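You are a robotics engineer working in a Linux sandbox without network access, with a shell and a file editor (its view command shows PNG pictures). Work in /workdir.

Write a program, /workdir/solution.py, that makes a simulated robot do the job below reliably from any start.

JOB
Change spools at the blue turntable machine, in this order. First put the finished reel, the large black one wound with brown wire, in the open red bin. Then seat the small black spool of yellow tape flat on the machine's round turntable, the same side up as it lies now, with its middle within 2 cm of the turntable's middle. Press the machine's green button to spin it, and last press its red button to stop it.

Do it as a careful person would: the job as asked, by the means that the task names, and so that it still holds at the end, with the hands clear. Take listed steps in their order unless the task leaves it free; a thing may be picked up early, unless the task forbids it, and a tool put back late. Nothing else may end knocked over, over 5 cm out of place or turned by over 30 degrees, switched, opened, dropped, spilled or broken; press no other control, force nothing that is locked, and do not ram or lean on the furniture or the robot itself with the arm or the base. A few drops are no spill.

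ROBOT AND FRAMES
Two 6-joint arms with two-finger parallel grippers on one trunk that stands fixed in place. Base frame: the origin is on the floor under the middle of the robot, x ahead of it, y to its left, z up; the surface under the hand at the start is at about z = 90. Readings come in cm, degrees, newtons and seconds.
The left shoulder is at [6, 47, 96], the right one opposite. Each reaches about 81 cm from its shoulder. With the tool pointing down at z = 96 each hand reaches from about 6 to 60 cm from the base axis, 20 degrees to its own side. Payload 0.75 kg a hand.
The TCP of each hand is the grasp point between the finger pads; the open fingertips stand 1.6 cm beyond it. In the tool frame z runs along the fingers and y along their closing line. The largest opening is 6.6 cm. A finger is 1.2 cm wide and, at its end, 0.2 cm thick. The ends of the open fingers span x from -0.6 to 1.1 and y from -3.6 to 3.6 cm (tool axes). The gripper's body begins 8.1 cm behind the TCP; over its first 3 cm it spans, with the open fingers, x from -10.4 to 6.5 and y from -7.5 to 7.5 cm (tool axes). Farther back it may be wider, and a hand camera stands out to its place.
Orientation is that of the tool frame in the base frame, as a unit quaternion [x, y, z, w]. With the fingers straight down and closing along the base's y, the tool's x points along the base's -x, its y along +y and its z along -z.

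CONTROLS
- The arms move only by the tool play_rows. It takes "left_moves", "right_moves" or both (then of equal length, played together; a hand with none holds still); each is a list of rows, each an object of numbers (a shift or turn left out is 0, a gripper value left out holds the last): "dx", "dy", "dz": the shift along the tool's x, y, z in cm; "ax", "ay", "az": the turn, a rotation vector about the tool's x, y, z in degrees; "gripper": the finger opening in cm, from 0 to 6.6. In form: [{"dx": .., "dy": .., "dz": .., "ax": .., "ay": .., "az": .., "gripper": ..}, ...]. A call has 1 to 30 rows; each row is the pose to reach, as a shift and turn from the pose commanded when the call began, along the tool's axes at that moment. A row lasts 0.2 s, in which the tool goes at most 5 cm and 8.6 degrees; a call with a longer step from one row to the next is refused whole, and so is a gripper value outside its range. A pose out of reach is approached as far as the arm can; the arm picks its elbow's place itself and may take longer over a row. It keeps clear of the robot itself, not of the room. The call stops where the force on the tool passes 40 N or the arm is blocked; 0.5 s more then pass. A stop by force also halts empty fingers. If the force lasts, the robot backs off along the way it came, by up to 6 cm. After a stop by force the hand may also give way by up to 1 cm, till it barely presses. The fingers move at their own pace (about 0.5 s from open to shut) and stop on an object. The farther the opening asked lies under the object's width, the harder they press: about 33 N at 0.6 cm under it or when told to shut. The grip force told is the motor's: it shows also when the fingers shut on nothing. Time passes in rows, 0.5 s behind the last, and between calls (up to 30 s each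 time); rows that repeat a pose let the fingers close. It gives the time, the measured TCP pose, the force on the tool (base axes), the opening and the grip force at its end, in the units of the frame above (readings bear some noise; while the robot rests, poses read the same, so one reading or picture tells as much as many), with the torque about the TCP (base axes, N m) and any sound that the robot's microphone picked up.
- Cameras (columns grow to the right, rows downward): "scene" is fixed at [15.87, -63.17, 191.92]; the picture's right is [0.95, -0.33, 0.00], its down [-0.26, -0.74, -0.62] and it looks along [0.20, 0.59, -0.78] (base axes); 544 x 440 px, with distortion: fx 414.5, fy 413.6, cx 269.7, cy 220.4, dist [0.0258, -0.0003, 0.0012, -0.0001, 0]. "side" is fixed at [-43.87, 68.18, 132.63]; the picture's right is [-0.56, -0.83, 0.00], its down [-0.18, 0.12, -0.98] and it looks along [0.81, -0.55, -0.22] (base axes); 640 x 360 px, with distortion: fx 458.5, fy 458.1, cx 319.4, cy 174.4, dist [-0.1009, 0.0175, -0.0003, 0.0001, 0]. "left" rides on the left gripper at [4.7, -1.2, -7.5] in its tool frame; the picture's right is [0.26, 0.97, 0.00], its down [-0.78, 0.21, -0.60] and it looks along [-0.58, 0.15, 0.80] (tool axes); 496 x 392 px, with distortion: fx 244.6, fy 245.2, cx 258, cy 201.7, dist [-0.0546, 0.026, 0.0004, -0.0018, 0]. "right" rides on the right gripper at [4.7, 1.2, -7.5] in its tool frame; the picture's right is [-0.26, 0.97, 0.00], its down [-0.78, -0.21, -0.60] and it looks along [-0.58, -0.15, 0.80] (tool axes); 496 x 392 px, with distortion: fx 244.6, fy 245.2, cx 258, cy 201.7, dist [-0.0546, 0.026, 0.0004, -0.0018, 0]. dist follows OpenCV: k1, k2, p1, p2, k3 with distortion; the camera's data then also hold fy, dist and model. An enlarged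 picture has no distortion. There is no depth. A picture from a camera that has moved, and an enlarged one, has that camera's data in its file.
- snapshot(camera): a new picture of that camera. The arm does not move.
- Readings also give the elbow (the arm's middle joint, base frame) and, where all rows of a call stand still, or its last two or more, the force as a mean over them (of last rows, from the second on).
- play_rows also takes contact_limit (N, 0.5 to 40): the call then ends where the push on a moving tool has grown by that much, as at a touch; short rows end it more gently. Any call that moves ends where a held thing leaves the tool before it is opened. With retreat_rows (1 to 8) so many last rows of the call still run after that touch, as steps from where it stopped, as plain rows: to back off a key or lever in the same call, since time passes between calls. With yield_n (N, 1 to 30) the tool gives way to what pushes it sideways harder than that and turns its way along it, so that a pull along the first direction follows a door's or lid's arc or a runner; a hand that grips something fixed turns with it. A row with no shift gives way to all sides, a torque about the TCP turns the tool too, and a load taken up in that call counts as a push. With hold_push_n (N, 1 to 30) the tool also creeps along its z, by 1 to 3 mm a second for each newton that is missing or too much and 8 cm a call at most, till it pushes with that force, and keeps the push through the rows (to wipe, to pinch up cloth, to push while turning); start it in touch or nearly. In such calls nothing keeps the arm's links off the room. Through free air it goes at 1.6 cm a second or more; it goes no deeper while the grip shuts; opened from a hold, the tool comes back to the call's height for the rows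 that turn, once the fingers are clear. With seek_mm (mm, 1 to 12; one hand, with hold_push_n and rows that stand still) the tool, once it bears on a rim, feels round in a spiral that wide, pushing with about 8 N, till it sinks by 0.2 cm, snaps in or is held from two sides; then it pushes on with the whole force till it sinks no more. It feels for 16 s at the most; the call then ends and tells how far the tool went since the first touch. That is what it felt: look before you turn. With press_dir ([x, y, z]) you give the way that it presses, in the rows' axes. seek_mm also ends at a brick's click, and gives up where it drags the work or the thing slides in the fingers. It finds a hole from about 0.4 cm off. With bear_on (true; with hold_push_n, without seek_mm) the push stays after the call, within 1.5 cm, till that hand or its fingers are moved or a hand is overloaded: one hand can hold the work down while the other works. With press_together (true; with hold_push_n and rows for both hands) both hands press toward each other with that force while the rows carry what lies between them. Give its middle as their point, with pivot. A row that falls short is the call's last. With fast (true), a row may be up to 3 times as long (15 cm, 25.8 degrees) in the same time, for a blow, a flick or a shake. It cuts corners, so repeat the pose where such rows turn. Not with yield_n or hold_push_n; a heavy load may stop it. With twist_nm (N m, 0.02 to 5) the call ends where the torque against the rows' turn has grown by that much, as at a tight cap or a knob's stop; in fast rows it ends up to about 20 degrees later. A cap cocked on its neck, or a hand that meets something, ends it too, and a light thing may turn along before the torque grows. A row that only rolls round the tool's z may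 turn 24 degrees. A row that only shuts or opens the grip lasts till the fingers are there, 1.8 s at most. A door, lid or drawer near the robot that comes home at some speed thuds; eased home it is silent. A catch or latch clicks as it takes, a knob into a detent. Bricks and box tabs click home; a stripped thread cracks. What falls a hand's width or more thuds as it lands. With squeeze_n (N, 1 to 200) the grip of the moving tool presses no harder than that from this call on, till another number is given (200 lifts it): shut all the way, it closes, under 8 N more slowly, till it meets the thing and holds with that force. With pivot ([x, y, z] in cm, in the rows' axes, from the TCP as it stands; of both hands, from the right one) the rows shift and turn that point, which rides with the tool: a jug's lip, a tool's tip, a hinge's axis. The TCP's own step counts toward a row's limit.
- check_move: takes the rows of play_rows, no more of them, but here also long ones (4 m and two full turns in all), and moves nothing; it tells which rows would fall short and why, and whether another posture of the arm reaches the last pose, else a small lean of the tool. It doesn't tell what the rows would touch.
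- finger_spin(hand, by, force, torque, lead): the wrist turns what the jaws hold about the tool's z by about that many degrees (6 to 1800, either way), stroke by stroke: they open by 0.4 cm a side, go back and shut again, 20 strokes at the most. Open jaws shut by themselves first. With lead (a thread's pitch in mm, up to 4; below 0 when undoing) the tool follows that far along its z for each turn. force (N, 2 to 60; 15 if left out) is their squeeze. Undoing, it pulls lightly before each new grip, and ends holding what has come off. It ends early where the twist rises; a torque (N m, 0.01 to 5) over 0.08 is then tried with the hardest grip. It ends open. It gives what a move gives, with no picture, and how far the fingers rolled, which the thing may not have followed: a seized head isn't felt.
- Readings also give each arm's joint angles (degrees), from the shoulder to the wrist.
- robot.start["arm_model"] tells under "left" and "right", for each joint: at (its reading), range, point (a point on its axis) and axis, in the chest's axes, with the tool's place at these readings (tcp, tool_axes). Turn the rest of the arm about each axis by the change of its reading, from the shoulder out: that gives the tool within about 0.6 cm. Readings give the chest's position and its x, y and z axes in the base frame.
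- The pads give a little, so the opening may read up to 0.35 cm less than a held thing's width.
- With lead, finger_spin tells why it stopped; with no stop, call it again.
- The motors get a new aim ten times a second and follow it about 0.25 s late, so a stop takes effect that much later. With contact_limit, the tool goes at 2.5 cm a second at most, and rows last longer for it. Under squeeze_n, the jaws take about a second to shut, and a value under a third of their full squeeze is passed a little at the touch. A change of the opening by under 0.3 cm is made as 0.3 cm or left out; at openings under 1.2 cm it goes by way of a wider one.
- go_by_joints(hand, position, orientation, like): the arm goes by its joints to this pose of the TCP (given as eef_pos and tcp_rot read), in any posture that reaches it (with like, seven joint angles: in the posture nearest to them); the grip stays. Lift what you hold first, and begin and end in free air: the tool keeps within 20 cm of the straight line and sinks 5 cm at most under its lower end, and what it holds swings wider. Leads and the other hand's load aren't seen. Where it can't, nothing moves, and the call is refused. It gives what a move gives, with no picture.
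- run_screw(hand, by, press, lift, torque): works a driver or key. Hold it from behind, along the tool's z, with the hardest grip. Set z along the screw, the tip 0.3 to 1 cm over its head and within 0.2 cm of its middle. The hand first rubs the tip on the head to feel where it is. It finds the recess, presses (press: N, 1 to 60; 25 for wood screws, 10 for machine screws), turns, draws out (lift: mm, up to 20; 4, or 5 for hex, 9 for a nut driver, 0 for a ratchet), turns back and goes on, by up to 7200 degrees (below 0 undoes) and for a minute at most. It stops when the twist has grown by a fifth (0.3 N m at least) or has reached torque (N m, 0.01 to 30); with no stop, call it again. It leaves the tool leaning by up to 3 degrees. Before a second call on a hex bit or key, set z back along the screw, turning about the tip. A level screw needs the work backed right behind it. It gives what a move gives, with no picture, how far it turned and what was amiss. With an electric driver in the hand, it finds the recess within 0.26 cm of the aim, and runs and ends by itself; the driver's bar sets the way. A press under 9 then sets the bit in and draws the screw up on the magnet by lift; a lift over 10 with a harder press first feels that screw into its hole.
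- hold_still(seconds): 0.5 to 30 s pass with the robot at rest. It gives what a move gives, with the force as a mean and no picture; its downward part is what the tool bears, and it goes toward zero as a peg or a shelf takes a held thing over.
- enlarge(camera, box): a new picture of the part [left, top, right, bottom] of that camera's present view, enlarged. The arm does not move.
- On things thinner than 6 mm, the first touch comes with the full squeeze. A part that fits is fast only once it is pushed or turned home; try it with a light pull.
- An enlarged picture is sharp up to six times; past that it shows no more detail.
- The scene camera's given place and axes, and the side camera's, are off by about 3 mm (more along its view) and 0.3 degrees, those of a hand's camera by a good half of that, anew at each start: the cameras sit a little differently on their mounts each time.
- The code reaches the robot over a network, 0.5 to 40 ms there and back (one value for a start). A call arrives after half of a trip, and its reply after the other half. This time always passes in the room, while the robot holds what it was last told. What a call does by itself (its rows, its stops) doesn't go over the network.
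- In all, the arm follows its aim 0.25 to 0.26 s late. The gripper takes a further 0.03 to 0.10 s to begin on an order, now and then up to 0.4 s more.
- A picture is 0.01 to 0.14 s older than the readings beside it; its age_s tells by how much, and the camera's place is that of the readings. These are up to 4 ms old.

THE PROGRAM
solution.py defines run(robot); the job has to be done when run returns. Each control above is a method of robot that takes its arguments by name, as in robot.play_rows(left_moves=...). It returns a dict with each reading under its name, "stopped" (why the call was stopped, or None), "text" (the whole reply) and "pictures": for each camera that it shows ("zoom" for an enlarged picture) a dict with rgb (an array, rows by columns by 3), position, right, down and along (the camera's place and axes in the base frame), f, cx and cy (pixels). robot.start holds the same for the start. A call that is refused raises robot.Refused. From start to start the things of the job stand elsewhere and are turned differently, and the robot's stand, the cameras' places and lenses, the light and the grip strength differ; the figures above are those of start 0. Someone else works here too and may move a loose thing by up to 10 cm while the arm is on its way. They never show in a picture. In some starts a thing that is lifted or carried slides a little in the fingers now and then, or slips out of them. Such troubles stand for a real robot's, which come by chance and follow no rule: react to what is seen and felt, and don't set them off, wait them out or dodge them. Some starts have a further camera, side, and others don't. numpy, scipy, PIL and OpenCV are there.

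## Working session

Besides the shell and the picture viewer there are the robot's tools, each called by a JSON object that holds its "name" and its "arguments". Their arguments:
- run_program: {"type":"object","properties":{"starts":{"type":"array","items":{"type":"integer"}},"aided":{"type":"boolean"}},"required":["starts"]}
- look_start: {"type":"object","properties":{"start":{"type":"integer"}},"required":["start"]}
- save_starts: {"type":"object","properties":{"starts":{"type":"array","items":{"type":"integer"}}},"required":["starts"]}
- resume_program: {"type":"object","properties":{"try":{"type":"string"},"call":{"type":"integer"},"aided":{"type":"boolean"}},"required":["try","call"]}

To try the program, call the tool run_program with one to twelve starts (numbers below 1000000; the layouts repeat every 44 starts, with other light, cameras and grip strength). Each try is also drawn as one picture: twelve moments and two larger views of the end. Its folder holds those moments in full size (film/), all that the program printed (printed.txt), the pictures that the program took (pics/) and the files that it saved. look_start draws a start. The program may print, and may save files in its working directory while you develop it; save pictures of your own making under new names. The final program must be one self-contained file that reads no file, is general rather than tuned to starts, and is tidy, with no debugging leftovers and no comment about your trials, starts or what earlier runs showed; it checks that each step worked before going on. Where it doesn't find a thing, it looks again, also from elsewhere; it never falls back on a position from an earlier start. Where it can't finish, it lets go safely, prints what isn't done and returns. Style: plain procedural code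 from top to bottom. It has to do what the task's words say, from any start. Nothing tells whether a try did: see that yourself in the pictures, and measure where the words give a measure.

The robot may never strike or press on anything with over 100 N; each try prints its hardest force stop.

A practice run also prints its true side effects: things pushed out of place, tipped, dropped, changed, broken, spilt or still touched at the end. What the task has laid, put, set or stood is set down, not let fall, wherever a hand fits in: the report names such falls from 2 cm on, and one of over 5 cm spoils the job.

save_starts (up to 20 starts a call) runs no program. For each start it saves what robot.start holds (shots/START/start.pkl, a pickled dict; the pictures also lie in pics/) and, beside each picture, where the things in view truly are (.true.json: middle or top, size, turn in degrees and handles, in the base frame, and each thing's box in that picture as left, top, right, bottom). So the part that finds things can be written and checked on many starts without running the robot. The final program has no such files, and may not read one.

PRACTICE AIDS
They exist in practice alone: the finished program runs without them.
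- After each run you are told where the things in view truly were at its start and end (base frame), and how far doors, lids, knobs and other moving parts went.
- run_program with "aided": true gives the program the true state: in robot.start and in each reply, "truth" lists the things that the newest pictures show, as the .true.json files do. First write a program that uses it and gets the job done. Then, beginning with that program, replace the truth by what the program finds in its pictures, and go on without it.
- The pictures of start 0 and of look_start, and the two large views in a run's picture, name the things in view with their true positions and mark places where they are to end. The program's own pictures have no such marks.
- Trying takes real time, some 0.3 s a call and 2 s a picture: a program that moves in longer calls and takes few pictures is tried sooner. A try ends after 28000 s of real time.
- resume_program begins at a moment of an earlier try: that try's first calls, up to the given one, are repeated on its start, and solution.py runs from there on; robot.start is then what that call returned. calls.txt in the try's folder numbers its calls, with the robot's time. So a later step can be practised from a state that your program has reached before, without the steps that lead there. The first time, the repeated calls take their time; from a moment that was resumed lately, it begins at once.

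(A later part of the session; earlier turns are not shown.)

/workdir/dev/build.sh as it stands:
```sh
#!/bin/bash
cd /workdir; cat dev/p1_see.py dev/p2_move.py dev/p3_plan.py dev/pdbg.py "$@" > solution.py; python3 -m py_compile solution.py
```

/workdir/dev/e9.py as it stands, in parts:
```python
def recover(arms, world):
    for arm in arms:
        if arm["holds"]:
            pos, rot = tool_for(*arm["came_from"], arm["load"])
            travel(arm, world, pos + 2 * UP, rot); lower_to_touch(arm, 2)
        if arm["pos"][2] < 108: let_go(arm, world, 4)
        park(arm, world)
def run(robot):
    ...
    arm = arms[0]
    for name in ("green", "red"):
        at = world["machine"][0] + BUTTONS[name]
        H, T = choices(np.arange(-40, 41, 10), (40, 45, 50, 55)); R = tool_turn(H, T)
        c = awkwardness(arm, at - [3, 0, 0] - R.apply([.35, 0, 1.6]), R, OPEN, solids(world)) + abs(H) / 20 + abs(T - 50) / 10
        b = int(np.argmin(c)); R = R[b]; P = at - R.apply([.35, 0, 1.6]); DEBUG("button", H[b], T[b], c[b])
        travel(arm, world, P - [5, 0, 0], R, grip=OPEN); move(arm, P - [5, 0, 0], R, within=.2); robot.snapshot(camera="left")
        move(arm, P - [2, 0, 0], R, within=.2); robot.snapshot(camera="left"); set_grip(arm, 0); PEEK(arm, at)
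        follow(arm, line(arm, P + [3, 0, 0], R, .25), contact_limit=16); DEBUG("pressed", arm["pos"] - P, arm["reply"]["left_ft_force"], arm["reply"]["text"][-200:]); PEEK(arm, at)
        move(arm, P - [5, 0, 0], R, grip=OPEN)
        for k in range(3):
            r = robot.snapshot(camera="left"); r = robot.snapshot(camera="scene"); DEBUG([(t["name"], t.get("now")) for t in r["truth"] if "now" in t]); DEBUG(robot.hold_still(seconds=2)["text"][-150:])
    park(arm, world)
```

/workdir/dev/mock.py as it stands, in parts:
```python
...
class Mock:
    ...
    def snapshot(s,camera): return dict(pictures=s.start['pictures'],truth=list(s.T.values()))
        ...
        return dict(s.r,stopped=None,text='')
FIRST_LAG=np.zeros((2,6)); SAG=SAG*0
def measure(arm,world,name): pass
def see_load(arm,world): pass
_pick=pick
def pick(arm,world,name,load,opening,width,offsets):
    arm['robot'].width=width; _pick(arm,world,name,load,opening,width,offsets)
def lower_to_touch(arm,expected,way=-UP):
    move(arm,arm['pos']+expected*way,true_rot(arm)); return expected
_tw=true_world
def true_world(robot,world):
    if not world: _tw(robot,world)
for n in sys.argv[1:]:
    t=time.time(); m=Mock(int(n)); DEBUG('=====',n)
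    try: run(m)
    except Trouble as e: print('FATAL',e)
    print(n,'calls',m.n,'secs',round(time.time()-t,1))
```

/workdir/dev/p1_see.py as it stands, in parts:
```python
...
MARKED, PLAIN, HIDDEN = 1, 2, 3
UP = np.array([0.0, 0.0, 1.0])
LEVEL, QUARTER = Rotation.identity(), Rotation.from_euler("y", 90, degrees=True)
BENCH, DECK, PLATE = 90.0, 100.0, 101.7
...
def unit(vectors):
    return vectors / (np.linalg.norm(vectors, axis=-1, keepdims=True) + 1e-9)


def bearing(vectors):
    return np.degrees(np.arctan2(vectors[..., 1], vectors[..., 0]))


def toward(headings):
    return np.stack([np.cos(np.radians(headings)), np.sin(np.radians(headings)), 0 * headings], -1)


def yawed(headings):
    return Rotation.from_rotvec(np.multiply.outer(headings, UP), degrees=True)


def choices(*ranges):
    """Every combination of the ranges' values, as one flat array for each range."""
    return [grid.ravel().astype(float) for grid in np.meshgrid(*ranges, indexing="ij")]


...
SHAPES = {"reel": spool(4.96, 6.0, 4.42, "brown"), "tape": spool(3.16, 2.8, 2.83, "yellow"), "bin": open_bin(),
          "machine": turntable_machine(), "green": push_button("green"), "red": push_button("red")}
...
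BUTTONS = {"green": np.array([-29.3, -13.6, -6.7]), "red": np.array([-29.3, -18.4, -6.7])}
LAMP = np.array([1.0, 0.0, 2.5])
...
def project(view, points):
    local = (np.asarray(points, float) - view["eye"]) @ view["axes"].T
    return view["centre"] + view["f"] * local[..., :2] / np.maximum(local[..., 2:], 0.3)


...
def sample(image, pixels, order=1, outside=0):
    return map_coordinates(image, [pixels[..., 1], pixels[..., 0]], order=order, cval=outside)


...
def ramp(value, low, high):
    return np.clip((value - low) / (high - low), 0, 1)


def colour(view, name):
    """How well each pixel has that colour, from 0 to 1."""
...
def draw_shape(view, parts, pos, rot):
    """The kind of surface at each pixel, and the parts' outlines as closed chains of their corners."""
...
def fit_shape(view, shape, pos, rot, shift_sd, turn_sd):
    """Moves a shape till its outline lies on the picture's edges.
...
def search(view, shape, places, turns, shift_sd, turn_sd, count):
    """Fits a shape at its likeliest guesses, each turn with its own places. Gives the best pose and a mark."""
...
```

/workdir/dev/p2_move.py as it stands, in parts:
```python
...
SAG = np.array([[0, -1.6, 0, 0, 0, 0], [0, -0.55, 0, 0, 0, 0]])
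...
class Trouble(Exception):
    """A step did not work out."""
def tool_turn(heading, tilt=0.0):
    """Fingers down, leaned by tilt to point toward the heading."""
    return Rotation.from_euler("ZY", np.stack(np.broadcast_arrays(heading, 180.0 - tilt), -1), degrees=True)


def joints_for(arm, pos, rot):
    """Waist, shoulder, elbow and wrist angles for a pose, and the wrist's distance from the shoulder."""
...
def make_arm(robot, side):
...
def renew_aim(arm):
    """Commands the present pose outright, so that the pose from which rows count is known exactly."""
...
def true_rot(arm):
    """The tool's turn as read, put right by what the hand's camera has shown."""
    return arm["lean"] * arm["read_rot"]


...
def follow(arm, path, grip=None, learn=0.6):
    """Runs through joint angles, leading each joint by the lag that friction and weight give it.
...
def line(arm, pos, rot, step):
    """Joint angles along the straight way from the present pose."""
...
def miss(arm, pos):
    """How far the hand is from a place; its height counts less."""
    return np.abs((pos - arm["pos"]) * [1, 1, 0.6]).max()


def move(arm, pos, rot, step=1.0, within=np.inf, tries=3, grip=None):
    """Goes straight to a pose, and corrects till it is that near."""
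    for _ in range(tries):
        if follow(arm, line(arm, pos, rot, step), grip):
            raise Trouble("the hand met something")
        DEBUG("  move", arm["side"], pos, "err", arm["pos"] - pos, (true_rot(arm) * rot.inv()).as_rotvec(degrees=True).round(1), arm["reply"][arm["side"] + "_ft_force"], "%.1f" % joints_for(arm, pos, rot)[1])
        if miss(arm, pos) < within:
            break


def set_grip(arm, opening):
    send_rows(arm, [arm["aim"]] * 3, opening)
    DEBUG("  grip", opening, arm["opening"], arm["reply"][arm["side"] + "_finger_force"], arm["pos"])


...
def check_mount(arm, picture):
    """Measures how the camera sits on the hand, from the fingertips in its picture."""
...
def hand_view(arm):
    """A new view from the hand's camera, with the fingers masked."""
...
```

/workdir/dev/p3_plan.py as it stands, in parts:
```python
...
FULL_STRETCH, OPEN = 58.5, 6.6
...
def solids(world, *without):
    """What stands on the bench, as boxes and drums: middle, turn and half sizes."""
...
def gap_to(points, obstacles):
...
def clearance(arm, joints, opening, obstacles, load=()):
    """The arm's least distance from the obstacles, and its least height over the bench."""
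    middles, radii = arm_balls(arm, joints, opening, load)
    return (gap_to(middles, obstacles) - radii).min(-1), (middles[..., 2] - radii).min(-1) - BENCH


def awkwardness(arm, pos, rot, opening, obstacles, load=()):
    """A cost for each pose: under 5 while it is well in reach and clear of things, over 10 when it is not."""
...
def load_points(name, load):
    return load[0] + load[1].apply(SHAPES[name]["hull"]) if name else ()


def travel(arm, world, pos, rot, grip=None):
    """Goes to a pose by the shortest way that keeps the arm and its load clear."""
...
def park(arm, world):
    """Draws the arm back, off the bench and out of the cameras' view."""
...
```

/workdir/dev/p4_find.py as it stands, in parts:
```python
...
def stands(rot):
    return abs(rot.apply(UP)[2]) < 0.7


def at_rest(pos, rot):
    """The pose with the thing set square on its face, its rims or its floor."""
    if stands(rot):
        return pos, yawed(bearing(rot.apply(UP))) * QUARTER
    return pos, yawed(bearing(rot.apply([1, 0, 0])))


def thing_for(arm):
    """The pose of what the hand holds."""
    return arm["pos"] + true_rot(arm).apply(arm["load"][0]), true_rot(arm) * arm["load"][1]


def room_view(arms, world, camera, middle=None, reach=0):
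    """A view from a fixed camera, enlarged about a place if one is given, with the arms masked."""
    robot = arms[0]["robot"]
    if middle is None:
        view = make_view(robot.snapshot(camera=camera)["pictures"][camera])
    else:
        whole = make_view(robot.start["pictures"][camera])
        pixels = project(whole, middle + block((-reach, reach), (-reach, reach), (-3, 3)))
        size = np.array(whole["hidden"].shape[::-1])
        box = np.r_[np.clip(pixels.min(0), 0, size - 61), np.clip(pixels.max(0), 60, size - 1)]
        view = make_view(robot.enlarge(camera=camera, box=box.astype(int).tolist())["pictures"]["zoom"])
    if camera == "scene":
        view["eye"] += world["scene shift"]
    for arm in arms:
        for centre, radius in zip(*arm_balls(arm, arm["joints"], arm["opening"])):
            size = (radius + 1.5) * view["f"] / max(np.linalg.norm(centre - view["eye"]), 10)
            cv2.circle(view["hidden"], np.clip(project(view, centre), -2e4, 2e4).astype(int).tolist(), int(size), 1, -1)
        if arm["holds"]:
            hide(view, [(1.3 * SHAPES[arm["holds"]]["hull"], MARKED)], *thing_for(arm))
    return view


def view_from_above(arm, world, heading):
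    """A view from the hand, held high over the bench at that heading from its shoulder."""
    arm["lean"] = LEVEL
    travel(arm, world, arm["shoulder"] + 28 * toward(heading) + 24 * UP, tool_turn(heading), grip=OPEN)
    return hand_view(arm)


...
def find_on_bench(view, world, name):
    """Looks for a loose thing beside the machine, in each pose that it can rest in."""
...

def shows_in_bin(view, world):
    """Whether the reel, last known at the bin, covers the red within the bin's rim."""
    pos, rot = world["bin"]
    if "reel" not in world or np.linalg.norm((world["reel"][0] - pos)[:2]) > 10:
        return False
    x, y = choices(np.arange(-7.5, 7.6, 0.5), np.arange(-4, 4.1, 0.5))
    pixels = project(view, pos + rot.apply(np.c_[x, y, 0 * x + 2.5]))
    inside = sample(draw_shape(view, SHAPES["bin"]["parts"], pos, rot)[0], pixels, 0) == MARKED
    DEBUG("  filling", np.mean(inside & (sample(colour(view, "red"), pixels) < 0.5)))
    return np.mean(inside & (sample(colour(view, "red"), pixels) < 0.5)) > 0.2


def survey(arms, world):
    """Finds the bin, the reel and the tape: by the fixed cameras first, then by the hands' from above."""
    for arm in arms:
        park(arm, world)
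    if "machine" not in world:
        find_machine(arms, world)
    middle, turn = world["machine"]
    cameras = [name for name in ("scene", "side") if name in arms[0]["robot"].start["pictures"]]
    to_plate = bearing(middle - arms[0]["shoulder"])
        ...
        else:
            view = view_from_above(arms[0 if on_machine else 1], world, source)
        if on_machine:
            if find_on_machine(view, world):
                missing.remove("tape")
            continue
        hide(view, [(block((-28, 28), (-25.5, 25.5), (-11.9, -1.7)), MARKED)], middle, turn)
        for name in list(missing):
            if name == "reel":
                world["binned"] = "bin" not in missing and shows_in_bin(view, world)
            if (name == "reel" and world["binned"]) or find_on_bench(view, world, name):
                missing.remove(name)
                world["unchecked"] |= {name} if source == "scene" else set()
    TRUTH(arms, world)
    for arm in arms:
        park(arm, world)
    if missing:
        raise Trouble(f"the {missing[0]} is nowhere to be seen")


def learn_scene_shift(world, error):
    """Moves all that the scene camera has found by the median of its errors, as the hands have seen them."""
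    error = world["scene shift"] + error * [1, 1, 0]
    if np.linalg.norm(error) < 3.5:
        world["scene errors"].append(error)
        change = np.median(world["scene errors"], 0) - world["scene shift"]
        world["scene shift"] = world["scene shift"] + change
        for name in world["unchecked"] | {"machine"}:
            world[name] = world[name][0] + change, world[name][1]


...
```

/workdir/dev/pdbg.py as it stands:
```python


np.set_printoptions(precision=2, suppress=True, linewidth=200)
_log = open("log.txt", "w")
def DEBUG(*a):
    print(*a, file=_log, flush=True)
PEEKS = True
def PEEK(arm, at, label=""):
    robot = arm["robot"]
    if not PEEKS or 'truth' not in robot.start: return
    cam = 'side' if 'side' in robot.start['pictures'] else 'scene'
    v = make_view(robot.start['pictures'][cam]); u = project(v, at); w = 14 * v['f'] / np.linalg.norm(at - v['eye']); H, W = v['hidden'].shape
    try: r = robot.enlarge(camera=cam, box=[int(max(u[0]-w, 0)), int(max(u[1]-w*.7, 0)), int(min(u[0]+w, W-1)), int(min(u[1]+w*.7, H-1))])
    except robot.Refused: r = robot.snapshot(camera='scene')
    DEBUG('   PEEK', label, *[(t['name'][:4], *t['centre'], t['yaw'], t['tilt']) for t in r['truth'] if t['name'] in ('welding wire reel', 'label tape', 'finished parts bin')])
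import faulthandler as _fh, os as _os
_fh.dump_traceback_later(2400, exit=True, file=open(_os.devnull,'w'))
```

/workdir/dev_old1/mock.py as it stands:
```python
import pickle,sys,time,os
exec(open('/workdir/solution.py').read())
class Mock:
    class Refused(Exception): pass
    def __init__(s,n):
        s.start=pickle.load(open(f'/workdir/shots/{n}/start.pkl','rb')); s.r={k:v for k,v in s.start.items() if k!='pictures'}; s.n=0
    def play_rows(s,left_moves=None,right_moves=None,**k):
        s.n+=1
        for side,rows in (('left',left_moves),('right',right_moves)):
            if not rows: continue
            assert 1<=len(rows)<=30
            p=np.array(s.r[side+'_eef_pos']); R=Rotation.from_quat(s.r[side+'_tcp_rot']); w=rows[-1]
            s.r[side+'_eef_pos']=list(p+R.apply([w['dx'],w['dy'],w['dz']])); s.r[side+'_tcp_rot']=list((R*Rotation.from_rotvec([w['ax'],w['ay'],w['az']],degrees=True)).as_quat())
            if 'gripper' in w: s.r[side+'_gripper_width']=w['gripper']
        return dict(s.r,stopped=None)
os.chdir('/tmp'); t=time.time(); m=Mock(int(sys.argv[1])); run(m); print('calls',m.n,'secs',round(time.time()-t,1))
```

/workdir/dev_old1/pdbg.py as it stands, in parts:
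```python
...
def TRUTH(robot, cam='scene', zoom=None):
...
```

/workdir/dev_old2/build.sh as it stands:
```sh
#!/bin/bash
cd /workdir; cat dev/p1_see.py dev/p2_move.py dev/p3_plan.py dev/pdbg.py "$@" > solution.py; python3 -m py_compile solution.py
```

```bash
cd /workdir; python3 - <<'E'
s=open('dev/p4_find.py').read()
a=s.index('def shows_in_bin'); b=s.index('def survey')
s=s[:a]+'''def reel_at_bin(world, slack=0.0):
    return "reel" in world and gap_to(world["reel"][0], [(*world["bin"], (8, 4.5, 30))]) < slack


def find_in_bin(view, world):
    """Whether the reel, last known at the bin, covers the red within the bin's rim."""
    pos, rot = world["bin"]
    x, y = choices(np.arange(-7.5, 7.6, 0.5), np.arange(-4, 4.1, 0.5))
    pixels = project(view, pos + rot.apply(np.c_[x, y, 0 * x + 2.5]))
    inside = sample(draw_shape(view, SHAPES["bin"]["parts"], pos, rot)[0], pixels, 0) == MARKED
    DEBUG("  filling", np.mean(inside & (sample(colour(view, "red"), pixels) < 0.5)))
    if not reel_at_bin(world, 6) or np.mean(inside & (sample(colour(view, "red"), pixels) < 0.5)) < 0.2:
        return False
    world["reel"] = pos + 1.5 * UP, rot * yawed(90) * QUARTER
    return True


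'''+s[b:]
s=s.replace('''            if name == "reel":
                world["binned"] = "bin" not in missing and shows_in_bin(view, world)
            if (name == "reel" and world["binned"]) or find_on_bench(view, world, name):
''','''            if find_on_bench(view, world, name) or (name == "reel" and "bin" not in missing and find_in_bin(view, world)):
''')
open('dev/p4_find.py','w').write(s)
E
cat > dev/p5_job.py <<'E'


# ---------------------------------------------------------------- taking things
# A grip is told by the load that it gives: the thing's place and turn in the tool frame.
def tool_for(pos, rot, load):
    turn = rot * load[1].inv()
    return pos - turn.apply(load[0]), turn


def nth(loads, index):
    return loads[0][index], loads[1][int(index)]


def whim(world, count):
    """Small random costs that grow with each setback, so that a plan which failed is not simply repeated."""
    return min(world["setbacks"], 3) * world["dice"].random(count)


def grip_cost(arm, world, name, pos, rot, loads, opening, back):
    """How awkward each grip is on a thing at this pose, and with the hand drawn back from there."""
    place, turn = tool_for(pos, rot, loads)
    return np.maximum(*(awkwardness(arm, at, turn, opening, solids(world, name))
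                        for at in (place, place - turn.apply([0, 0, back]) + UP)))


def free_spots(world, name):
    """Places on the front of the bench, and a cost for each that has other things near."""
    x, y = choices(np.arange(-27, 0, 3), np.arange(-90, -30, 3))
    spots = world["machine"][0] + np.c_[x, y, 0 * x + BENCH - PLATE]
    others = [(pos * [1, 1, 0], rot, size) for pos, rot, size in solids(world, name)]
    return spots, 8 * ramp(gap_to(spots * [1, 1, 0], others), 14, 5) ** 2


def line_up(arm, world, name, load, offset, within, opening):
    """Steers the hand by its camera till it stands at an offset from its grip on a thing."""
    for look in range(7):
        pos, rot = tool_for(*world[name], load)
        if look and miss(arm, pos + offset) < within * (1 + 0.2 * (look - 1)):
            return
        if awkwardness(arm, pos + offset, rot, opening, solids(world, name)) > 35:
            break
        if miss(arm, pos + offset) > 5:
            travel(arm, world, pos + offset, rot, grip=opening)
        move(arm, pos + offset, rot, within=0.7 * within)
        measure(arm, world, name)
    raise Trouble(f"the hand could not line up with the {name}")


def see_load(arm, world):
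    """Measures how the held thing sits in the fingers."""
    view, shape = hand_view(arm), SHAPES[arm["holds"]]
    fits = [fit_shape(view, shape, *thing_for(arm), shift_sd, turn_sd) for shift_sd, turn_sd in ((0.5, 4), (1.5, 12))]
    pos, rot, support = fits[fits[1][2] > fits[0][2] + 0.1]
    if support > 0.55:
        arm["load"] = true_rot(arm).inv().apply(pos - arm["pos"]), true_rot(arm).inv() * rot
    DEBUG("  load", arm["load"][0], arm["load"][1].apply(UP), round(fits[0][2], 2), round(fits[1][2], 2))


def pick(arm, world, name, load, opening, width, offsets):
    """Comes in by way of the offsets, shuts the fingers on a thing of that width and lifts it 2 cm."""
    away = -tool_for(*world[name], load)[1].apply(UP)
    line_up(arm, world, name, load, offsets[0] + 4 * away, 1.5, opening)
    line_up(arm, world, name, load, offsets[0], 0.2, opening)
    pos, rot = tool_for(*world[name], load)
    for offset in offsets[1:] + [0]:
        move(arm, pos + offset, rot, 0.5, within=0.25, tries=2)
        if miss(arm, pos + offset) > 0.6:
            raise Trouble(f"the fingers did not get round the {name}")
    PEEK(arm, world[name][0], "in")
    set_grip(arm, 0)
    if abs(arm["opening"] - width) > 0.7:
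        raise Trouble(f"the fingers missed the {name}")
    arm["holds"], arm["load"], arm["came_from"] = name, load, (arm["pos"], rot, arm["lean"])
    move(arm, arm["pos"] + 2 * UP, rot)
    see_load(arm, world)
    PEEK(arm, world[name][0], "up")


def let_go(arm, world, back):
    """Opens the fingers and draws them straight back."""
    name, arm["holds"] = arm["holds"], None
    if name:
        world[name] = at_rest(*thing_for(arm))
    pos, rot = arm["pos"], true_rot(arm)
    set_grip(arm, OPEN)
    move(arm, pos - rot.apply([0, 0, back]), rot, 0.7)


def back_off(arm, world):
    """Puts what the hand holds back where it came from, and gets the hand clear."""
    if arm["holds"]:
        pos, rot, arm["lean"] = arm["came_from"]
        travel(arm, world, pos + 2 * UP, rot)
        lower_to_touch(arm, 2)
    if arm["holds"] or min(clearance(arm, arm["joints"], arm["opening"], solids(world))) < 1.5:
        let_go(arm, world, 4)
    park(arm, world)


# ---------------------------------------------------------------- the reel
# The reel is wider than the fingers open and than the bin is inside, but less thick than either:
# it is taken by the wall of its hub, stood on its rims, and taken again across its faces.
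def wall_grips():
    """Grips on the lying reel with one finger in the hub; gives them with their tilts."""
    heading, tilt, side = choices(np.arange(-180, 180, 15), (0, 20, 35, 45), (1, -1))
    turn = tool_turn(heading, tilt)
    tip = np.outer(1.6 + 0.014 * tilt, UP) + (0.02 * tilt - 0.08)[:, None] * toward(heading)
    return ([0.35, 0, 1.6] + np.outer(side, [0, 2.9, 0]) - turn.inv().apply(tip), turn.inv()), tilt


def face_grips():
    """Grips across the standing reel's faces, from above or from aslant; gives them with their tilts."""
    heading, tilt = choices((90, -90), (0, 15, 30, 45))
    turn = QUARTER.inv() * tool_turn(heading, tilt)
    return (np.tile([0.35, 0, 4.4], (len(tilt), 1)), turn.inv()), tilt


def tipping(arm, spots, headings, shares):
    """Tool poses over the spots, with the held reel tipped up by that share of the way, outer finger on top."""
    outer = arm["load"][1].inv().apply([0, -arm["load"][0][1], 0])
    tipped = np.radians(84) * shares
    turns = Rotation.from_euler("ZY", np.c_[np.radians(headings), -tipped]) * yawed(-bearing(outer))
    return tool_for(spots + np.outer(2.5 + 5 * np.sin(tipped) + 3 * np.cos(tipped), UP), turns, arm["load"])


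def plan_tipping(arm, world, next_arm):
    """Tool poses that stand the held reel up where this hand gets clear of it and the next can take it."""
    obstacles, points = solids(world, "reel"), load_points("reel", arm["load"])
    spots, crowding = free_spots(world, "reel")
    index, headings = choices(np.flatnonzero(crowding < 7), np.arange(-180, 180, 15))
    spots, cost = spots[index.astype(int)], crowding[index.astype(int)]
    pos, rot = tipping(arm, spots, headings, np.ones(len(spots)))
    down, drawn = pos - 2.5 * UP, pos - 2.5 * UP - 5 * unit(rot.apply(UP) * [1, 1, 0])
    cost += np.maximum(*(awkwardness(arm, at, rot, OPEN, obstacles) for at in (down, drawn)))
    cost += np.abs(joints_for(arm, drawn, rot)[0] - joints_for(arm, down, rot)[0])[:, 1] / 5
    cost += 5 * ramp(np.linalg.norm((spots - next_arm["shoulder"])[:, :2], axis=1), 46, 58) + whim(world, len(cost))
    cost += 0.05 * np.linalg.norm(spots - world["reel"][0], axis=1)

    shares, plans = np.linspace(0, 1, 21), []
    for k in np.argsort(cost)[:25]:
        standing = spots[k] + 5 * UP, yawed(headings[k] + 180) * QUARTER
        regrip = grip_cost(next_arm, world, "reel", *standing, face_grips()[0], OPEN, 6).min()
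        for swing in np.arange(-90, 91, 30):
            pos, rot = tipping(arm, spots[k], headings[k] + swing * (1 - shares), shares)
            joints = joints_for(arm, pos, rot)[0]
            effort = np.abs(np.diff(joints, axis=0)).max() / 7 + np.abs(joints[0] - arm["joints"]).max() / 80
            plans.append((cost[k] + regrip + effort + awkwardness(arm, pos, rot, 4, obstacles, points).max(), pos, rot, cost[k], regrip, effort, spots[k], headings[k], swing))
    best = min(plans, key=lambda plan: plan[0])
    DEBUG("tipping", np.round([best[0], *best[3:6]], 1), *best[6:])
    if best[0] > 45:
        raise Trouble("there is no room to stand the reel up")
    return best[1], best[2]


def stand_reel_up(arms, world):
    loads, tilts = wall_grips()
    costs = np.array([grip_cost(arm, world, "reel", *world["reel"], loads, 5.6, 6) for arm in arms])
    costs += tilts / 15 + whim(world, costs.shape) + [[2], [0]]
    which, best = np.unravel_index(np.argmin(costs), costs.shape)
    arm, load = arms[which], nth(loads, best)
    DEBUG("wall grip", arm["side"], tilts[best], costs[which, best], load[0])
    if costs[which, best] > 30:
        raise Trouble("the reel is out of reach")
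    pick(arm, world, "reel", load, 5.6, 3.95, [-2.4 * load[1].inv().apply(UP)])

    pos, rot = plan_tipping(arm, world, arms[1])
    travel(arm, world, pos[0], rot[0])
    if follow(arm, joints_for(arm, pos, arm["lean"].inv() * rot)[0]):
        raise Trouble("the hand met something")
    see_load(arm, world)
    lower_to_touch(arm, thing_for(arm)[0][2] - BENCH - 5.6)
    PEEK(arm, arm["pos"], "down")

    # The hub's finger comes out level and in short steps, or it would drag the reel along.
    arm["holds"], (middle, turn) = None, at_rest(*thing_for(arm))
    world["reel"] = middle * [1, 1, 0] + (BENCH + 5) * UP + 0.5 * turn.apply(UP), turn
    pos, rot = arm["pos"], true_rot(arm)
    out = -unit(rot.apply(UP) * [1, 1, 0])
    for back, sink in ((0.5, 0.0), (1.2, 0.2), (2.0, 0.3), (4.5, 0.0)):
        move(arm, pos + back * out - sink * UP, rot, 0.3, grip=OPEN)
    PEEK(arm, arm["pos"], "out")
    measure(arm, world, "reel")
    if arm is arms[0]:
        park(arm, world)


def plan_binning(arm, world):
    """The grip on the standing reel, the bin's pose in the tool frame as the reel is let go, and the way out."""
    loads, tilts = face_grips()
    picking = grip_cost(arm, world, "reel", *world["reel"], loads, OPEN, 6) + tilts / 20 + whim(world, len(tilts))
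    heading, tilt, lean, along = choices((0, 180), np.arange(-45, 46, 15), np.arange(-21, 22, 7), (-1.5, 0, 1.5))
    leaned = yawed(heading) * Rotation.from_rotvec(np.outer(lean, [1, 0, 0]), degrees=True)
    middles = np.c_[along, 0 * along, 1.6 + 0.035 * np.abs(lean)] + leaned.apply([0, 0, 0.5]) * [1, 1, 0]
    pos, rot = world["bin"]
    place, turn = tool_for(pos + rot.apply(middles), rot * leaned * tool_turn(0 * tilt, tilt), (loads[0][0], LEVEL))
    raised = place + (rot * leaned).apply([0, 0, 9.5])
    placing = np.maximum(*(awkwardness(arm, at, turn, OPEN, solids(world, "reel")) for at in (place, raised)))
    placing += np.abs(tilt) / 20 + np.abs(lean) / 7 + np.abs(along) / 3 + whim(world, len(tilt))
    best = int(np.argmin(placing))
    DEBUG("binning", heading[best], tilt[best], lean[best], along[best], "%.1f" % placing[best], picking)
    if max(picking.min(), placing[best]) > 35:
        raise Trouble("the reel or the bin is out of reach")
    bin_load = turn[best].inv().apply(pos - place[best]), turn[best].inv() * rot
    return nth(loads, np.argmin(picking)), bin_load, (rot * leaned[best]).apply(UP)


def put_reel_in_bin(arms, world):
    """The held reel blinds the hand's camera, so the bin is measured first and then watched by the scene camera."""
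    arm = arms[1]
    load, bin_load, up = plan_binning(arm, world)
    line_up(arm, world, "bin", bin_load, 9.5 * up, 0.6, OPEN)
    lean_at_bin, watched = arm["lean"], world["bin"][0] - world["scene shift"]
    before = room_view(arms, world, "scene", watched, 18)
    pick(arm, world, "reel", load, OPEN, 5.9, [-2.9 * tool_for(*world["reel"], load)[1].apply(UP)])

    arm["lean"] = lean_at_bin
    pos, rot = tool_for(*world["bin"], bin_load)
    travel(arm, world, pos + 9.5 * up, rot)
    see_load(arm, world)
    move(arm, pos + rot.apply(load[0] - arm["load"][0]) + 9.5 * up, rot, within=0.3)
    after = room_view(arms, world, "scene", watched, 18)
    seen = (before["hidden"] | after["hidden"]) == 0
    reds = colour(before, "red")[seen], colour(after, "red")[seen]
    DEBUG("bin change", np.abs(reds[0] - reds[1]).sum() / (np.maximum(*reds).sum() + 500), np.maximum(*reds).sum())
    if np.abs(reds[0] - reds[1]).sum() > 0.25 * (np.maximum(*reds).sum() + 500):
        raise Trouble("the bin has been moved")
    sunk = lower_to_touch(arm, 9.5, -up)
    if sunk < 7:
        move(arm, arm["pos"] + sunk * up, rot)
        raise Trouble("the reel did not go into the bin")
    PEEK(arm, world["bin"][0], "bin")
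    let_go(arm, world, 6)
    PEEK(arm, world["bin"][0], "bin")


# ---------------------------------------------------------------- the tape
def tape_grips():
    """Grips across the lying spool, for each tilt at every heading; gives them with their tilts."""
    tilt, heading = choices((10, 20, 30, 40, 46, 52, 58), np.arange(-180, 180, 10))
    turn = tool_turn(heading, tilt)
    return ([0.35, 0, 1.6] + turn.inv().apply(0.3 * UP - 0.6 * np.tan(np.radians(tilt))[:, None] * toward(heading)),
            turn.inv()), tilt


def plan_shift(arm, world, start, goal):
    """The cost of carrying the tape level from one place to another, the grip for it and the yaw that it gets."""
    loads, tilts = tape_grips()
    picking, placing = (grip_cost(arm, world, "tape", pos, LEVEL, loads, OPEN, 5) for pos in (start, goal))
    picking += np.abs(tilts - 30) / 15 + whim(world, len(tilts))
    costs = picking[:, None] + placing + 1000 * (tilts[:, None] != tilts)
    first, last = np.unravel_index(np.argmin(costs), costs.shape)
    return costs[first, last], nth(loads, first), loads[1][int(last)].inv() * loads[1][int(first)]


def seat_tape(arms, world):
    """Carries the tape to the turntable, or first to a free spot if the left hand cannot well take it where it is."""
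    start, half = world["tape"][0], SHAPES["tape"]["size"][1] * UP
    goal = world["machine"][0] + half
    plans = [(*plan_shift(arms[0], world, start, goal), arms[0], goal)]
    spots, crowding = free_spots(world, "tape")
    for k in np.argsort(crowding + 0.3 * np.linalg.norm(spots - arms[0]["shoulder"], axis=1))[:10]:
        onward = plan_shift(arms[0], world, spots[k] + half, goal)[0] + crowding[k] + 2
        for arm in arms:
            cost, load, yaw = plan_shift(arm, world, start, spots[k] + half)
            plans.append((cost + onward, load, yaw, arm, spots[k] + half))
    cost, load, yaw, arm, goal = min(plans, key=lambda plan: plan[0])
    DEBUG("shift", arm["side"], goal, "cost %.1f direct %.1f" % (cost, plans[0][0]), "tilt %.0f" % np.degrees(np.arccos(-load[1].apply(UP)[2])))
    if cost > 50:
        raise Trouble("the tape is out of reach")

    ahead = unit(load[1].inv().apply(UP) * [1, 1, 0])
    pick(arm, world, "tape", load, OPEN, 6.1, [3 * UP - 2.6 * ahead, -2.6 * ahead])
    # The goal was found in the same view as the tape, so it shares that view's error.
    error = (world["tape"][0] - start) * [1, 1, 0]
    goal = goal + error * (np.linalg.norm(error) < 3)
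    DEBUG("offset", error)
    pos, rot = tool_for(goal, yaw, load)
    travel(arm, world, pos + 3 * UP, rot)
    see_load(arm, world)
    move(arm, goal + 2.2 * UP - rot.apply(arm["load"][0]), rot, within=0.25)
    lower_to_touch(arm, 2.2)
    PEEK(arm, goal, "down")
    let_go(arm, world, 5)
    PEEK(arm, goal, "free")


# ---------------------------------------------------------------- the buttons
def lit_lamps(arm, world):
    """The buttons whose lamps are lit: green's while the table spins, red's once it has run out by itself."""
    view = hand_view(arm)
    y, z = choices(*[np.linspace(-0.7, 0.7, 15)] * 2)
    glow = {name: sample(view["rgb"].max(2), project(view, world[name][0] + LAMP + np.c_[0 * y, y, z])) for name in BUTTONS}
    DEBUG("  lamps", {n: (int(np.percentile(g, 88)), int(np.median(g))) for n, g in glow.items()})
    return [name for name in BUTTONS if np.percentile(glow[name], 88) > 170]


def press(arm, pos, rot, ahead):
    """Pushes the shut fingers past a button's face, deeper till it clicks, and draws them off again."""
    move(arm, pos - 1.5 * ahead, rot, 1.2, grip=0)
    for depth in (0.7, 1.3, 1.9, 2.5):
        stopped = follow(arm, line(arm, pos + depth * ahead, rot, 0.7), learn=0)
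        DEBUG("  press", depth, arm["pos"] - pos, arm["reply"]["left_ft_force"], arm["clicked"], arm["reply"]["time"])
        if stopped or arm["clicked"]:
            break
    move(arm, pos - 1.8 * ahead, rot, 1.2)


def spin_and_stop(arm, world):
    """Both buttons are measured first, as the table runs out by itself after some seconds."""
    middle, turn = world["machine"]
    ahead, fingertip = turn.apply([1, 0, 0]), np.array([0.0, 0.0, 1.6])
    for name, offset in BUTTONS.items():
        world[name] = middle + turn.apply(offset), turn * yawed(180) * QUARTER
    heading, tilt = choices(np.arange(-30, 31, 10), (40, 45, 50, 55))
    rots = tool_turn(heading, tilt)
    cost = awkwardness(arm, world["green"][0] - 4 * ahead - rots.apply(fingertip), rots, OPEN, solids(world))
    rot = rots[int(np.argmin(cost + np.abs(heading) / 10 + np.abs(tilt - 50) / 10))]
    load, between = (fingertip, rot.inv() * world["red"][1]), turn.apply(BUTTONS["green"] - BUTTONS["red"]) / 2
    line_up(arm, world, "red", load, between - 7 * ahead, 1.5, OPEN)
    line_up(arm, world, "red", load, between - 4.5 * ahead, 0.4, OPEN)
    world["green"] = world["red"][0] + 2 * between, world["green"][1]
    measure(arm, world, "green")
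    DEBUG("buttons", world["green"][0] - world["red"][0] - 2 * between, lit_lamps(arm, world))

    standoff = arm["pos"]
    for name, lamps, failure in (("green", ["green"], "did not start"), ("red", [], "was not stopped by its button")):
        press(arm, world[name][0] - rot.apply(fingertip), rot, ahead)
        move(arm, standoff, rot, 1.2, grip=OPEN)
        if lit_lamps(arm, world) != lamps:
            raise Trouble(f"the turntable {failure}")
        DEBUG("  time", arm["reply"]["time"])


# ---------------------------------------------------------------- the job
def run(robot):
    arms = [make_arm(robot, side) for side in ("left", "right")]
    world = {"scene shift": np.zeros(3), "scene errors": [np.zeros(3)], "setbacks": 0, "dice": np.random.default_rng(0)}
    for arm in arms:
        check_mount(arm, robot.start["pictures"][arm["side"]])
        renew_aim(arm)

    steps = ["put the reel in the bin", "seat the tape on the turntable", "spin and stop the turntable"]
    done = 0
    for _ in range(18):
        try:
            survey(arms, world)
            if not reel_at_bin(world):
                done = 0
                if not stands(world["reel"][1]):
                    stand_reel_up(arms, world)
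                put_reel_in_bin(arms, world)
            elif np.linalg.norm((world["tape"][0] - world["machine"][0])[:2]) > 1.2:
                done = 1
                seat_tape(arms, world)
            elif done < 3:
                done = 2
                spin_and_stop(arms[0], world)
                done = 3
            else:
                print("Done.")
                return
        except (Trouble, robot.Refused) as trouble:
            print(f"Setback: {trouble}")
            DEBUG("TROUBLE", trouble)
            world["setbacks"] += 1
            get_clear(arms, world)
            if world["setbacks"] > 9:
                break
    get_clear(arms, world)
    print("Not done: " + ", ".join(steps[done:] or ["check the result"]))
E
python3 - <<'E'
s=open('/workdir/dev/p5_job.py').read()
a=s.index('def back_off'); b=s.index('# ---------------------------------------------------------------- the reel')
s=s[:a]+'''def get_clear(arms, world):
    """Puts what a hand holds back where it came from, and parks the arms."""
    for arm in arms:
        for _ in range(3):
            try:
                if arm["holds"]:
                    pos, rot, arm["lean"] = arm["came_from"]
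                    travel(arm, world, pos + 2 * UP, rot)
                    lower_to_touch(arm, 2)
                if arm["holds"] or min(clearance(arm, arm["joints"], arm["opening"], solids(world))) < 1.5:
                    let_go(arm, world, 4)
                park(arm, world)
                break
            except (Trouble, arm["robot"].Refused) as trouble:
                print(f"While getting clear: {trouble}")


'''+s[b:]
open('/workdir/dev/p5_job.py','w').write(s)
s=open('/workdir/dev/pdbg.py').read()
s=s.replace("import faulthandler",'''def TRUTH(arms, world):
    robot = arms[0]["robot"]
    DEBUG("WORLD", {n: world[n][0] for n in ("machine", "reel", "bin", "tape") if n in world}, world["scene shift"])
    if 'truth' not in robot.start: return
    T = {t["name"]: t for t in robot.snapshot(camera="scene")["truth"]}
    DEBUG("ERROR", {n: (world[n][0] - T[k].get("centre", T[k].get("top")))[:2] for n, k in (("machine", "wheel balancer table top"), ("reel", "welding wire reel"), ("tape", "label tape"), ("bin", "finished parts bin")) if k in T and n in world})
import faulthandler''')
s=s.replace("PEEKS = True","PEEKS = False")
open('/workdir/dev/pdbg.py','w').write(s)
s=open('/workdir/dev/mock.py').read()
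a=s.index('FIRST_LAG=')
s=s[:a]+'''FIRST_LAG=np.zeros((2,6)); SAG=SAG*0
def measure(arm,world,name): pass
def see_load(arm,world): pass
_pick=pick
def pick(arm,world,name,load,opening,width,offsets):
    arm['robot'].width=width; _pick(arm,world,name,load,opening,width,offsets)
def lower_to_touch(arm,expected,way=-UP):
    move(arm,arm['pos']+expected*way,true_rot(arm)); return expected
_lamps=[]
def lit_lamps(arm,world):
    _lamps.append(0); return ['green'] if len(_lamps)%3==2 else []
def survey(arms,world):
    for arm in arms: park(arm,world)
    if 'machine' not in world:
        T=arms[0]['robot'].T; g=lambda n:np.array(T[n]['centre'])
        world.update(reel=(g('welding wire reel'),LEVEL),tape=(g('label tape'),LEVEL),bin=(g('finished parts bin'),yawed(T['finished parts bin']['yaw']+90)),machine=(np.array(T['wheel balancer table top']['top']),LEVEL))
    world['tape']=world['tape'][0],LEVEL; world['unchecked']=set()
for n in sys.argv[1:]:
    t=time.time(); m=Mock(int(n)); DEBUG('=====',n)
    run(m)
    print(n,'calls',m.n,'secs',round(time.time()-t,1))
'''
open('/workdir/dev/mock.py','w').write(s)
E
cd /workdir; dev/build.sh dev/p4_find.py dev/p5_job.py; timeout 500 python3 dev/mock.py 0 1 2 2>&1 | tail -20; grep -E "^(=====|wall|tipping|binning|shift|TROUBLE)" /tmp/log.txt | cut -c1-170
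```

```text
Done.
0 calls 70 secs 2.9
Done.
1 calls 70 secs 2.9
Done.
2 calls 87 secs 4.0
===== 0
wall grip right 0.0 0.007615357154829466 [0.27 2.9  3.2 ]
tipping [2.2 1.  0.1 0.6] [ 39. -25.  90.] -30.0 -30
binning 0.0 15.0 0.0 0.0 3.8 [  0.7    2.81  39.61 111.73   0.1    0.92   1.79   2.77]
shift left [ 60.   35.  103.1] cost 4.4 direct 4.4 tilt 30
===== 1
wall grip right 0.0 0.9950448323076738 [ 0.27 -2.9   3.2 ]
tipping [3.9 1.6 0.1 1.3] [ 33. -17.  90.] -15.0 -90
binning 0.0 0.0 0.0 0.0 3.0 [  0.67   3.14  51.41 116.88   0.12   0.92   1.79   2.77]
shift left [ 60.   40.  103.1] cost 6.0 direct 6.0 tilt 30
===== 2
wall grip right 35.0 2.8057889476839057 [ 2.06 -2.9   2.96]
tipping [3.3 1.6 0.  1.2] [ 36. -16.  90.] 135.0 30
binning 180.0 0.0 14.0 0.0 9.4 [  0.39   0.75   1.5    3.4   22.4   26.88 103.05 163.66]
shift right [33.  -7.  91.4] cost 6.7 direct 9.2 tilt 30
shift left [ 60.   35.  103.1] cost 4.3 direct 4.3 tilt 30
```

```bash
cd /workdir; timeout 550 python3 dev/mock.py $(seq 3 31) 2>&1 | grep -v -E "^Done|calls" | head; cat > dev/plans.py <<'E'
import re,sys
row=''
for l in open('/tmp/log.txt'):
    w=l.split()
    if l.startswith('====='): print(row); row=w[1].rjust(2)
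    elif l.startswith('wall'): row+=f' W {w[2][0]} t{float(w[3]):.0f} {float(w[4]):.1f}'
    elif l.startswith('tipping'): row+=' | T '+re.sub(r'\s+',' ',l[8:].strip())
    elif l.startswith('binning'): row+=f' | B t{float(w[2]):.0f} l{float(w[3]):.0f} {w[5]}'
    elif l.startswith('shift'): row+=' | S '+w[1][0]+' '+' '.join(w[-6:]).replace('cost ','').replace('direct ','d').replace('tilt ','t')
    elif l.startswith('TROUBLE'): row+=' !!'+l[8:30].strip()
    elif 'travel' in l:
        m=re.search(r'short ([\d.]+) gap ([-\d.]+)',l)
        if float(m[1])>1.2 or float(m[2])<0.3: row+=f' <s{m[1]} g{m[2]}>'
print(row)
E
python3 dev/plans.py | cut -c1-230
```

```text
 3 W r t45 4.5 | T [5.9 3.3 0.1 1.8] [ 38. -40. 90.] -60.0 -60 | B t0 l0 2.9 | S l 6.0 d6.0 t40
 4 W r t35 2.4 | T [4.4 2.7 0. 1.2] [ 48. -47. 90.] 90.0 30 | B t0 l14 7.6 | S l 12.4 d12.4 t52 <s1.6 g1.3>
 5 W r t20 1.4 | T [3.7 2.3 0. 1. ] [ 50. -60. 90.] -105.0 -30 | B t0 l0 3.0 | S r 8.4 d51.6 t30 | S l 6.2 d6.2 t40
 6 W r t35 2.7 | T [4.9 3.1 0. 1.3] [ 46. -55. 90.] 75.0 30 | B t0 l0 2.8 | S l 7.2 d7.2 t40
 7 W r t0 0.6 | T [4.1 1.5 0.1 1.5] [ 36. -22. 90.] -15.0 -90 | B t0 l0 2.7 | S l 5.9 d5.9 t40
 8 W r t0 0.8 | T [2.9 1.1 0.2 1.1] [ 36. -19. 90.] -15.0 -90 | B t0 l0 2.9 | S r 8.4 d18.9 t40 | S l 4.3 d4.3 t30
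 9 W r t20 1.4 | T [2.4 1. 0.1 0.9] [ 36. -12. 90.] -30.0 -30 | B t30 l0 6.2 | S l 4.7 d4.7 t30
10 W r t0 0.0 | T [3.3 2. 0.2 0.7] [ 33. -16. 90.] -15.0 -30 | B t0 l0 2.7 | S l 4.1 d4.1 t30
11 W r t20 1.8 | T [3.6 2.1 0. 1. ] [ 51. -42. 90.] 90.0 30 | B t0 l0 2.7 | S l 4.0 d4.0 t30
12 W r t0 0.1 | T [2.4 1.2 0.1 0.7] [ 39. -16. 90.] -30.0 -30 | B t0 l0 3.0 | S l 4.9 d4.9 t30
13 W r t20 1.5 | T [2.5 1. 0.1 0.9] [ 36. -12. 90.] -30.0 -30 | B t30 l0 5.4 | S l 6.7 d6.7 t30 <s2.6 g0.4>
14 W r t35 2.9 | T [4.6 2.7 0. 1.3] [ 43. -46. 90.] -90.0 -30 | B t-15 l0 4.8 | S l 7.6 d7.6 t46
15 W r t0 1.0 | T [3.1 1.2 0.2 1.2] [ 33. -15. 90.] 105.0 90 | B t0 l7 5.5 | S l 4.4 d4.4 t30
16 W r t20 1.4 | T [2.8 1.3 0. 1. ] [ 33. -10. 90.] -30.0 -30 | B t0 l0 2.9 | S r 8.7 d16.2 t40 | S l 4.3 d4.3 t30
17 W r t0 0.2 | T [2.6 1.1 0.2 0.8] [ 38. -18. 90.] -15.0 -60 | B t15 l0 4.0 | S r 8.4 d13.4 t30 | S l 6.2 d6.2 t40
18 W r t20 1.3 | T [2.7 1.2 0. 0.9] [ 33. -12. 90.] -30.0 -30 | B t0 l0 2.9 | S l 6.1 d6.1 t30 <s2.5 g0.2>
19 W r t0 0.0 | T [4.7 1.4 0.1 2.2] [ 33. -17. 90.] -15.0 -90 | B t0 l0 2.7 | S l 5.8 d5.8 t30 <s2.1 g0.9>
20 W r t20 1.3 | T [2.4 0.9 0.1 0.9] [ 36. -14. 90.] -30.0 -30 | B t0 l0 2.7 | S l 5.6 d5.6 t30
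21 W r t0 0.9 | T [3.9 1.5 0.2 1.4] [ 42. -28. 90.] -30.0 -90 | B t0 l0 2.7 | S l 6.2 d6.2 t30 <s2.0 g1.0>
22 W r t45 3.7 | T [4.9 2.4 0.1 1.9] [ 50. -44. 90.] 105.0 30 | B t0 l0 3.2 | S l 5.7 d5.7 t40
23 W r t35 2.5 | T [4.2 2.5 0. 1.1] [ 51. -47. 90.] 90.0 30 | B t0 l0 2.8 | S l 5.4 d5.4 t30
24 W r t0 0.0 | T [2.2 0.9 0.2 0.6] [ 33. -16. 90.] -15.0 -30 | B t0 l0 2.8 | S l 6.4 d6.4 t30
25 W l t20 4.0 | T [9.6 5.2 0.3 1.1] [33. -7. 90.] 0.0 30 | B t-15 l0 4.7 | S l 4.0 d4.0 t30
26 W r t0 0.7 | T [3. 1. 0.2 1.2] [ 43. -31. 90.] 75.0 90 | B t0 l-14 6.9 | S r 14.1 d168.7 t52 | S l 7.4 d7.4 t46
27 W r t20 1.3 | T [2.6 1.1 0.1 0.9] [ 36. -13. 90.] -30.0 -30 | B t0 l0 3.0 | S l 4.6 d4.6 t30
28 W r t0 0.0 | T [2.3 1. 0.1 0.6] [ 36. -26. 90.] -30.0 -30 | B t0 l0 2.8 | S r 8.5 d42.0 t30 | S l 6.2 d6.2 t40
29 W l t35 4.4 | T [10.7 4.6 0.6 2.6] [ 38. -10. 90.] -105.0 -60 | B t-15 l21 16.7 | S l 13.2 d13.2 t52
30 W r t20 1.3 | T [3.6 2. 0.1 1. ] [ 33. -13. 90.] 150.0 0 | B t0 l0 2.9 | S l 5.5 d5.5 t40
31 W r t0 0.7 | T [3.2 1.4 0.1 1.2] [ 33. -13. 90.] -15.0 -60 | B t0 l0 2.8 | S r 8.0 d13.9 t40 | S l 4.3 d4.3 t30
```

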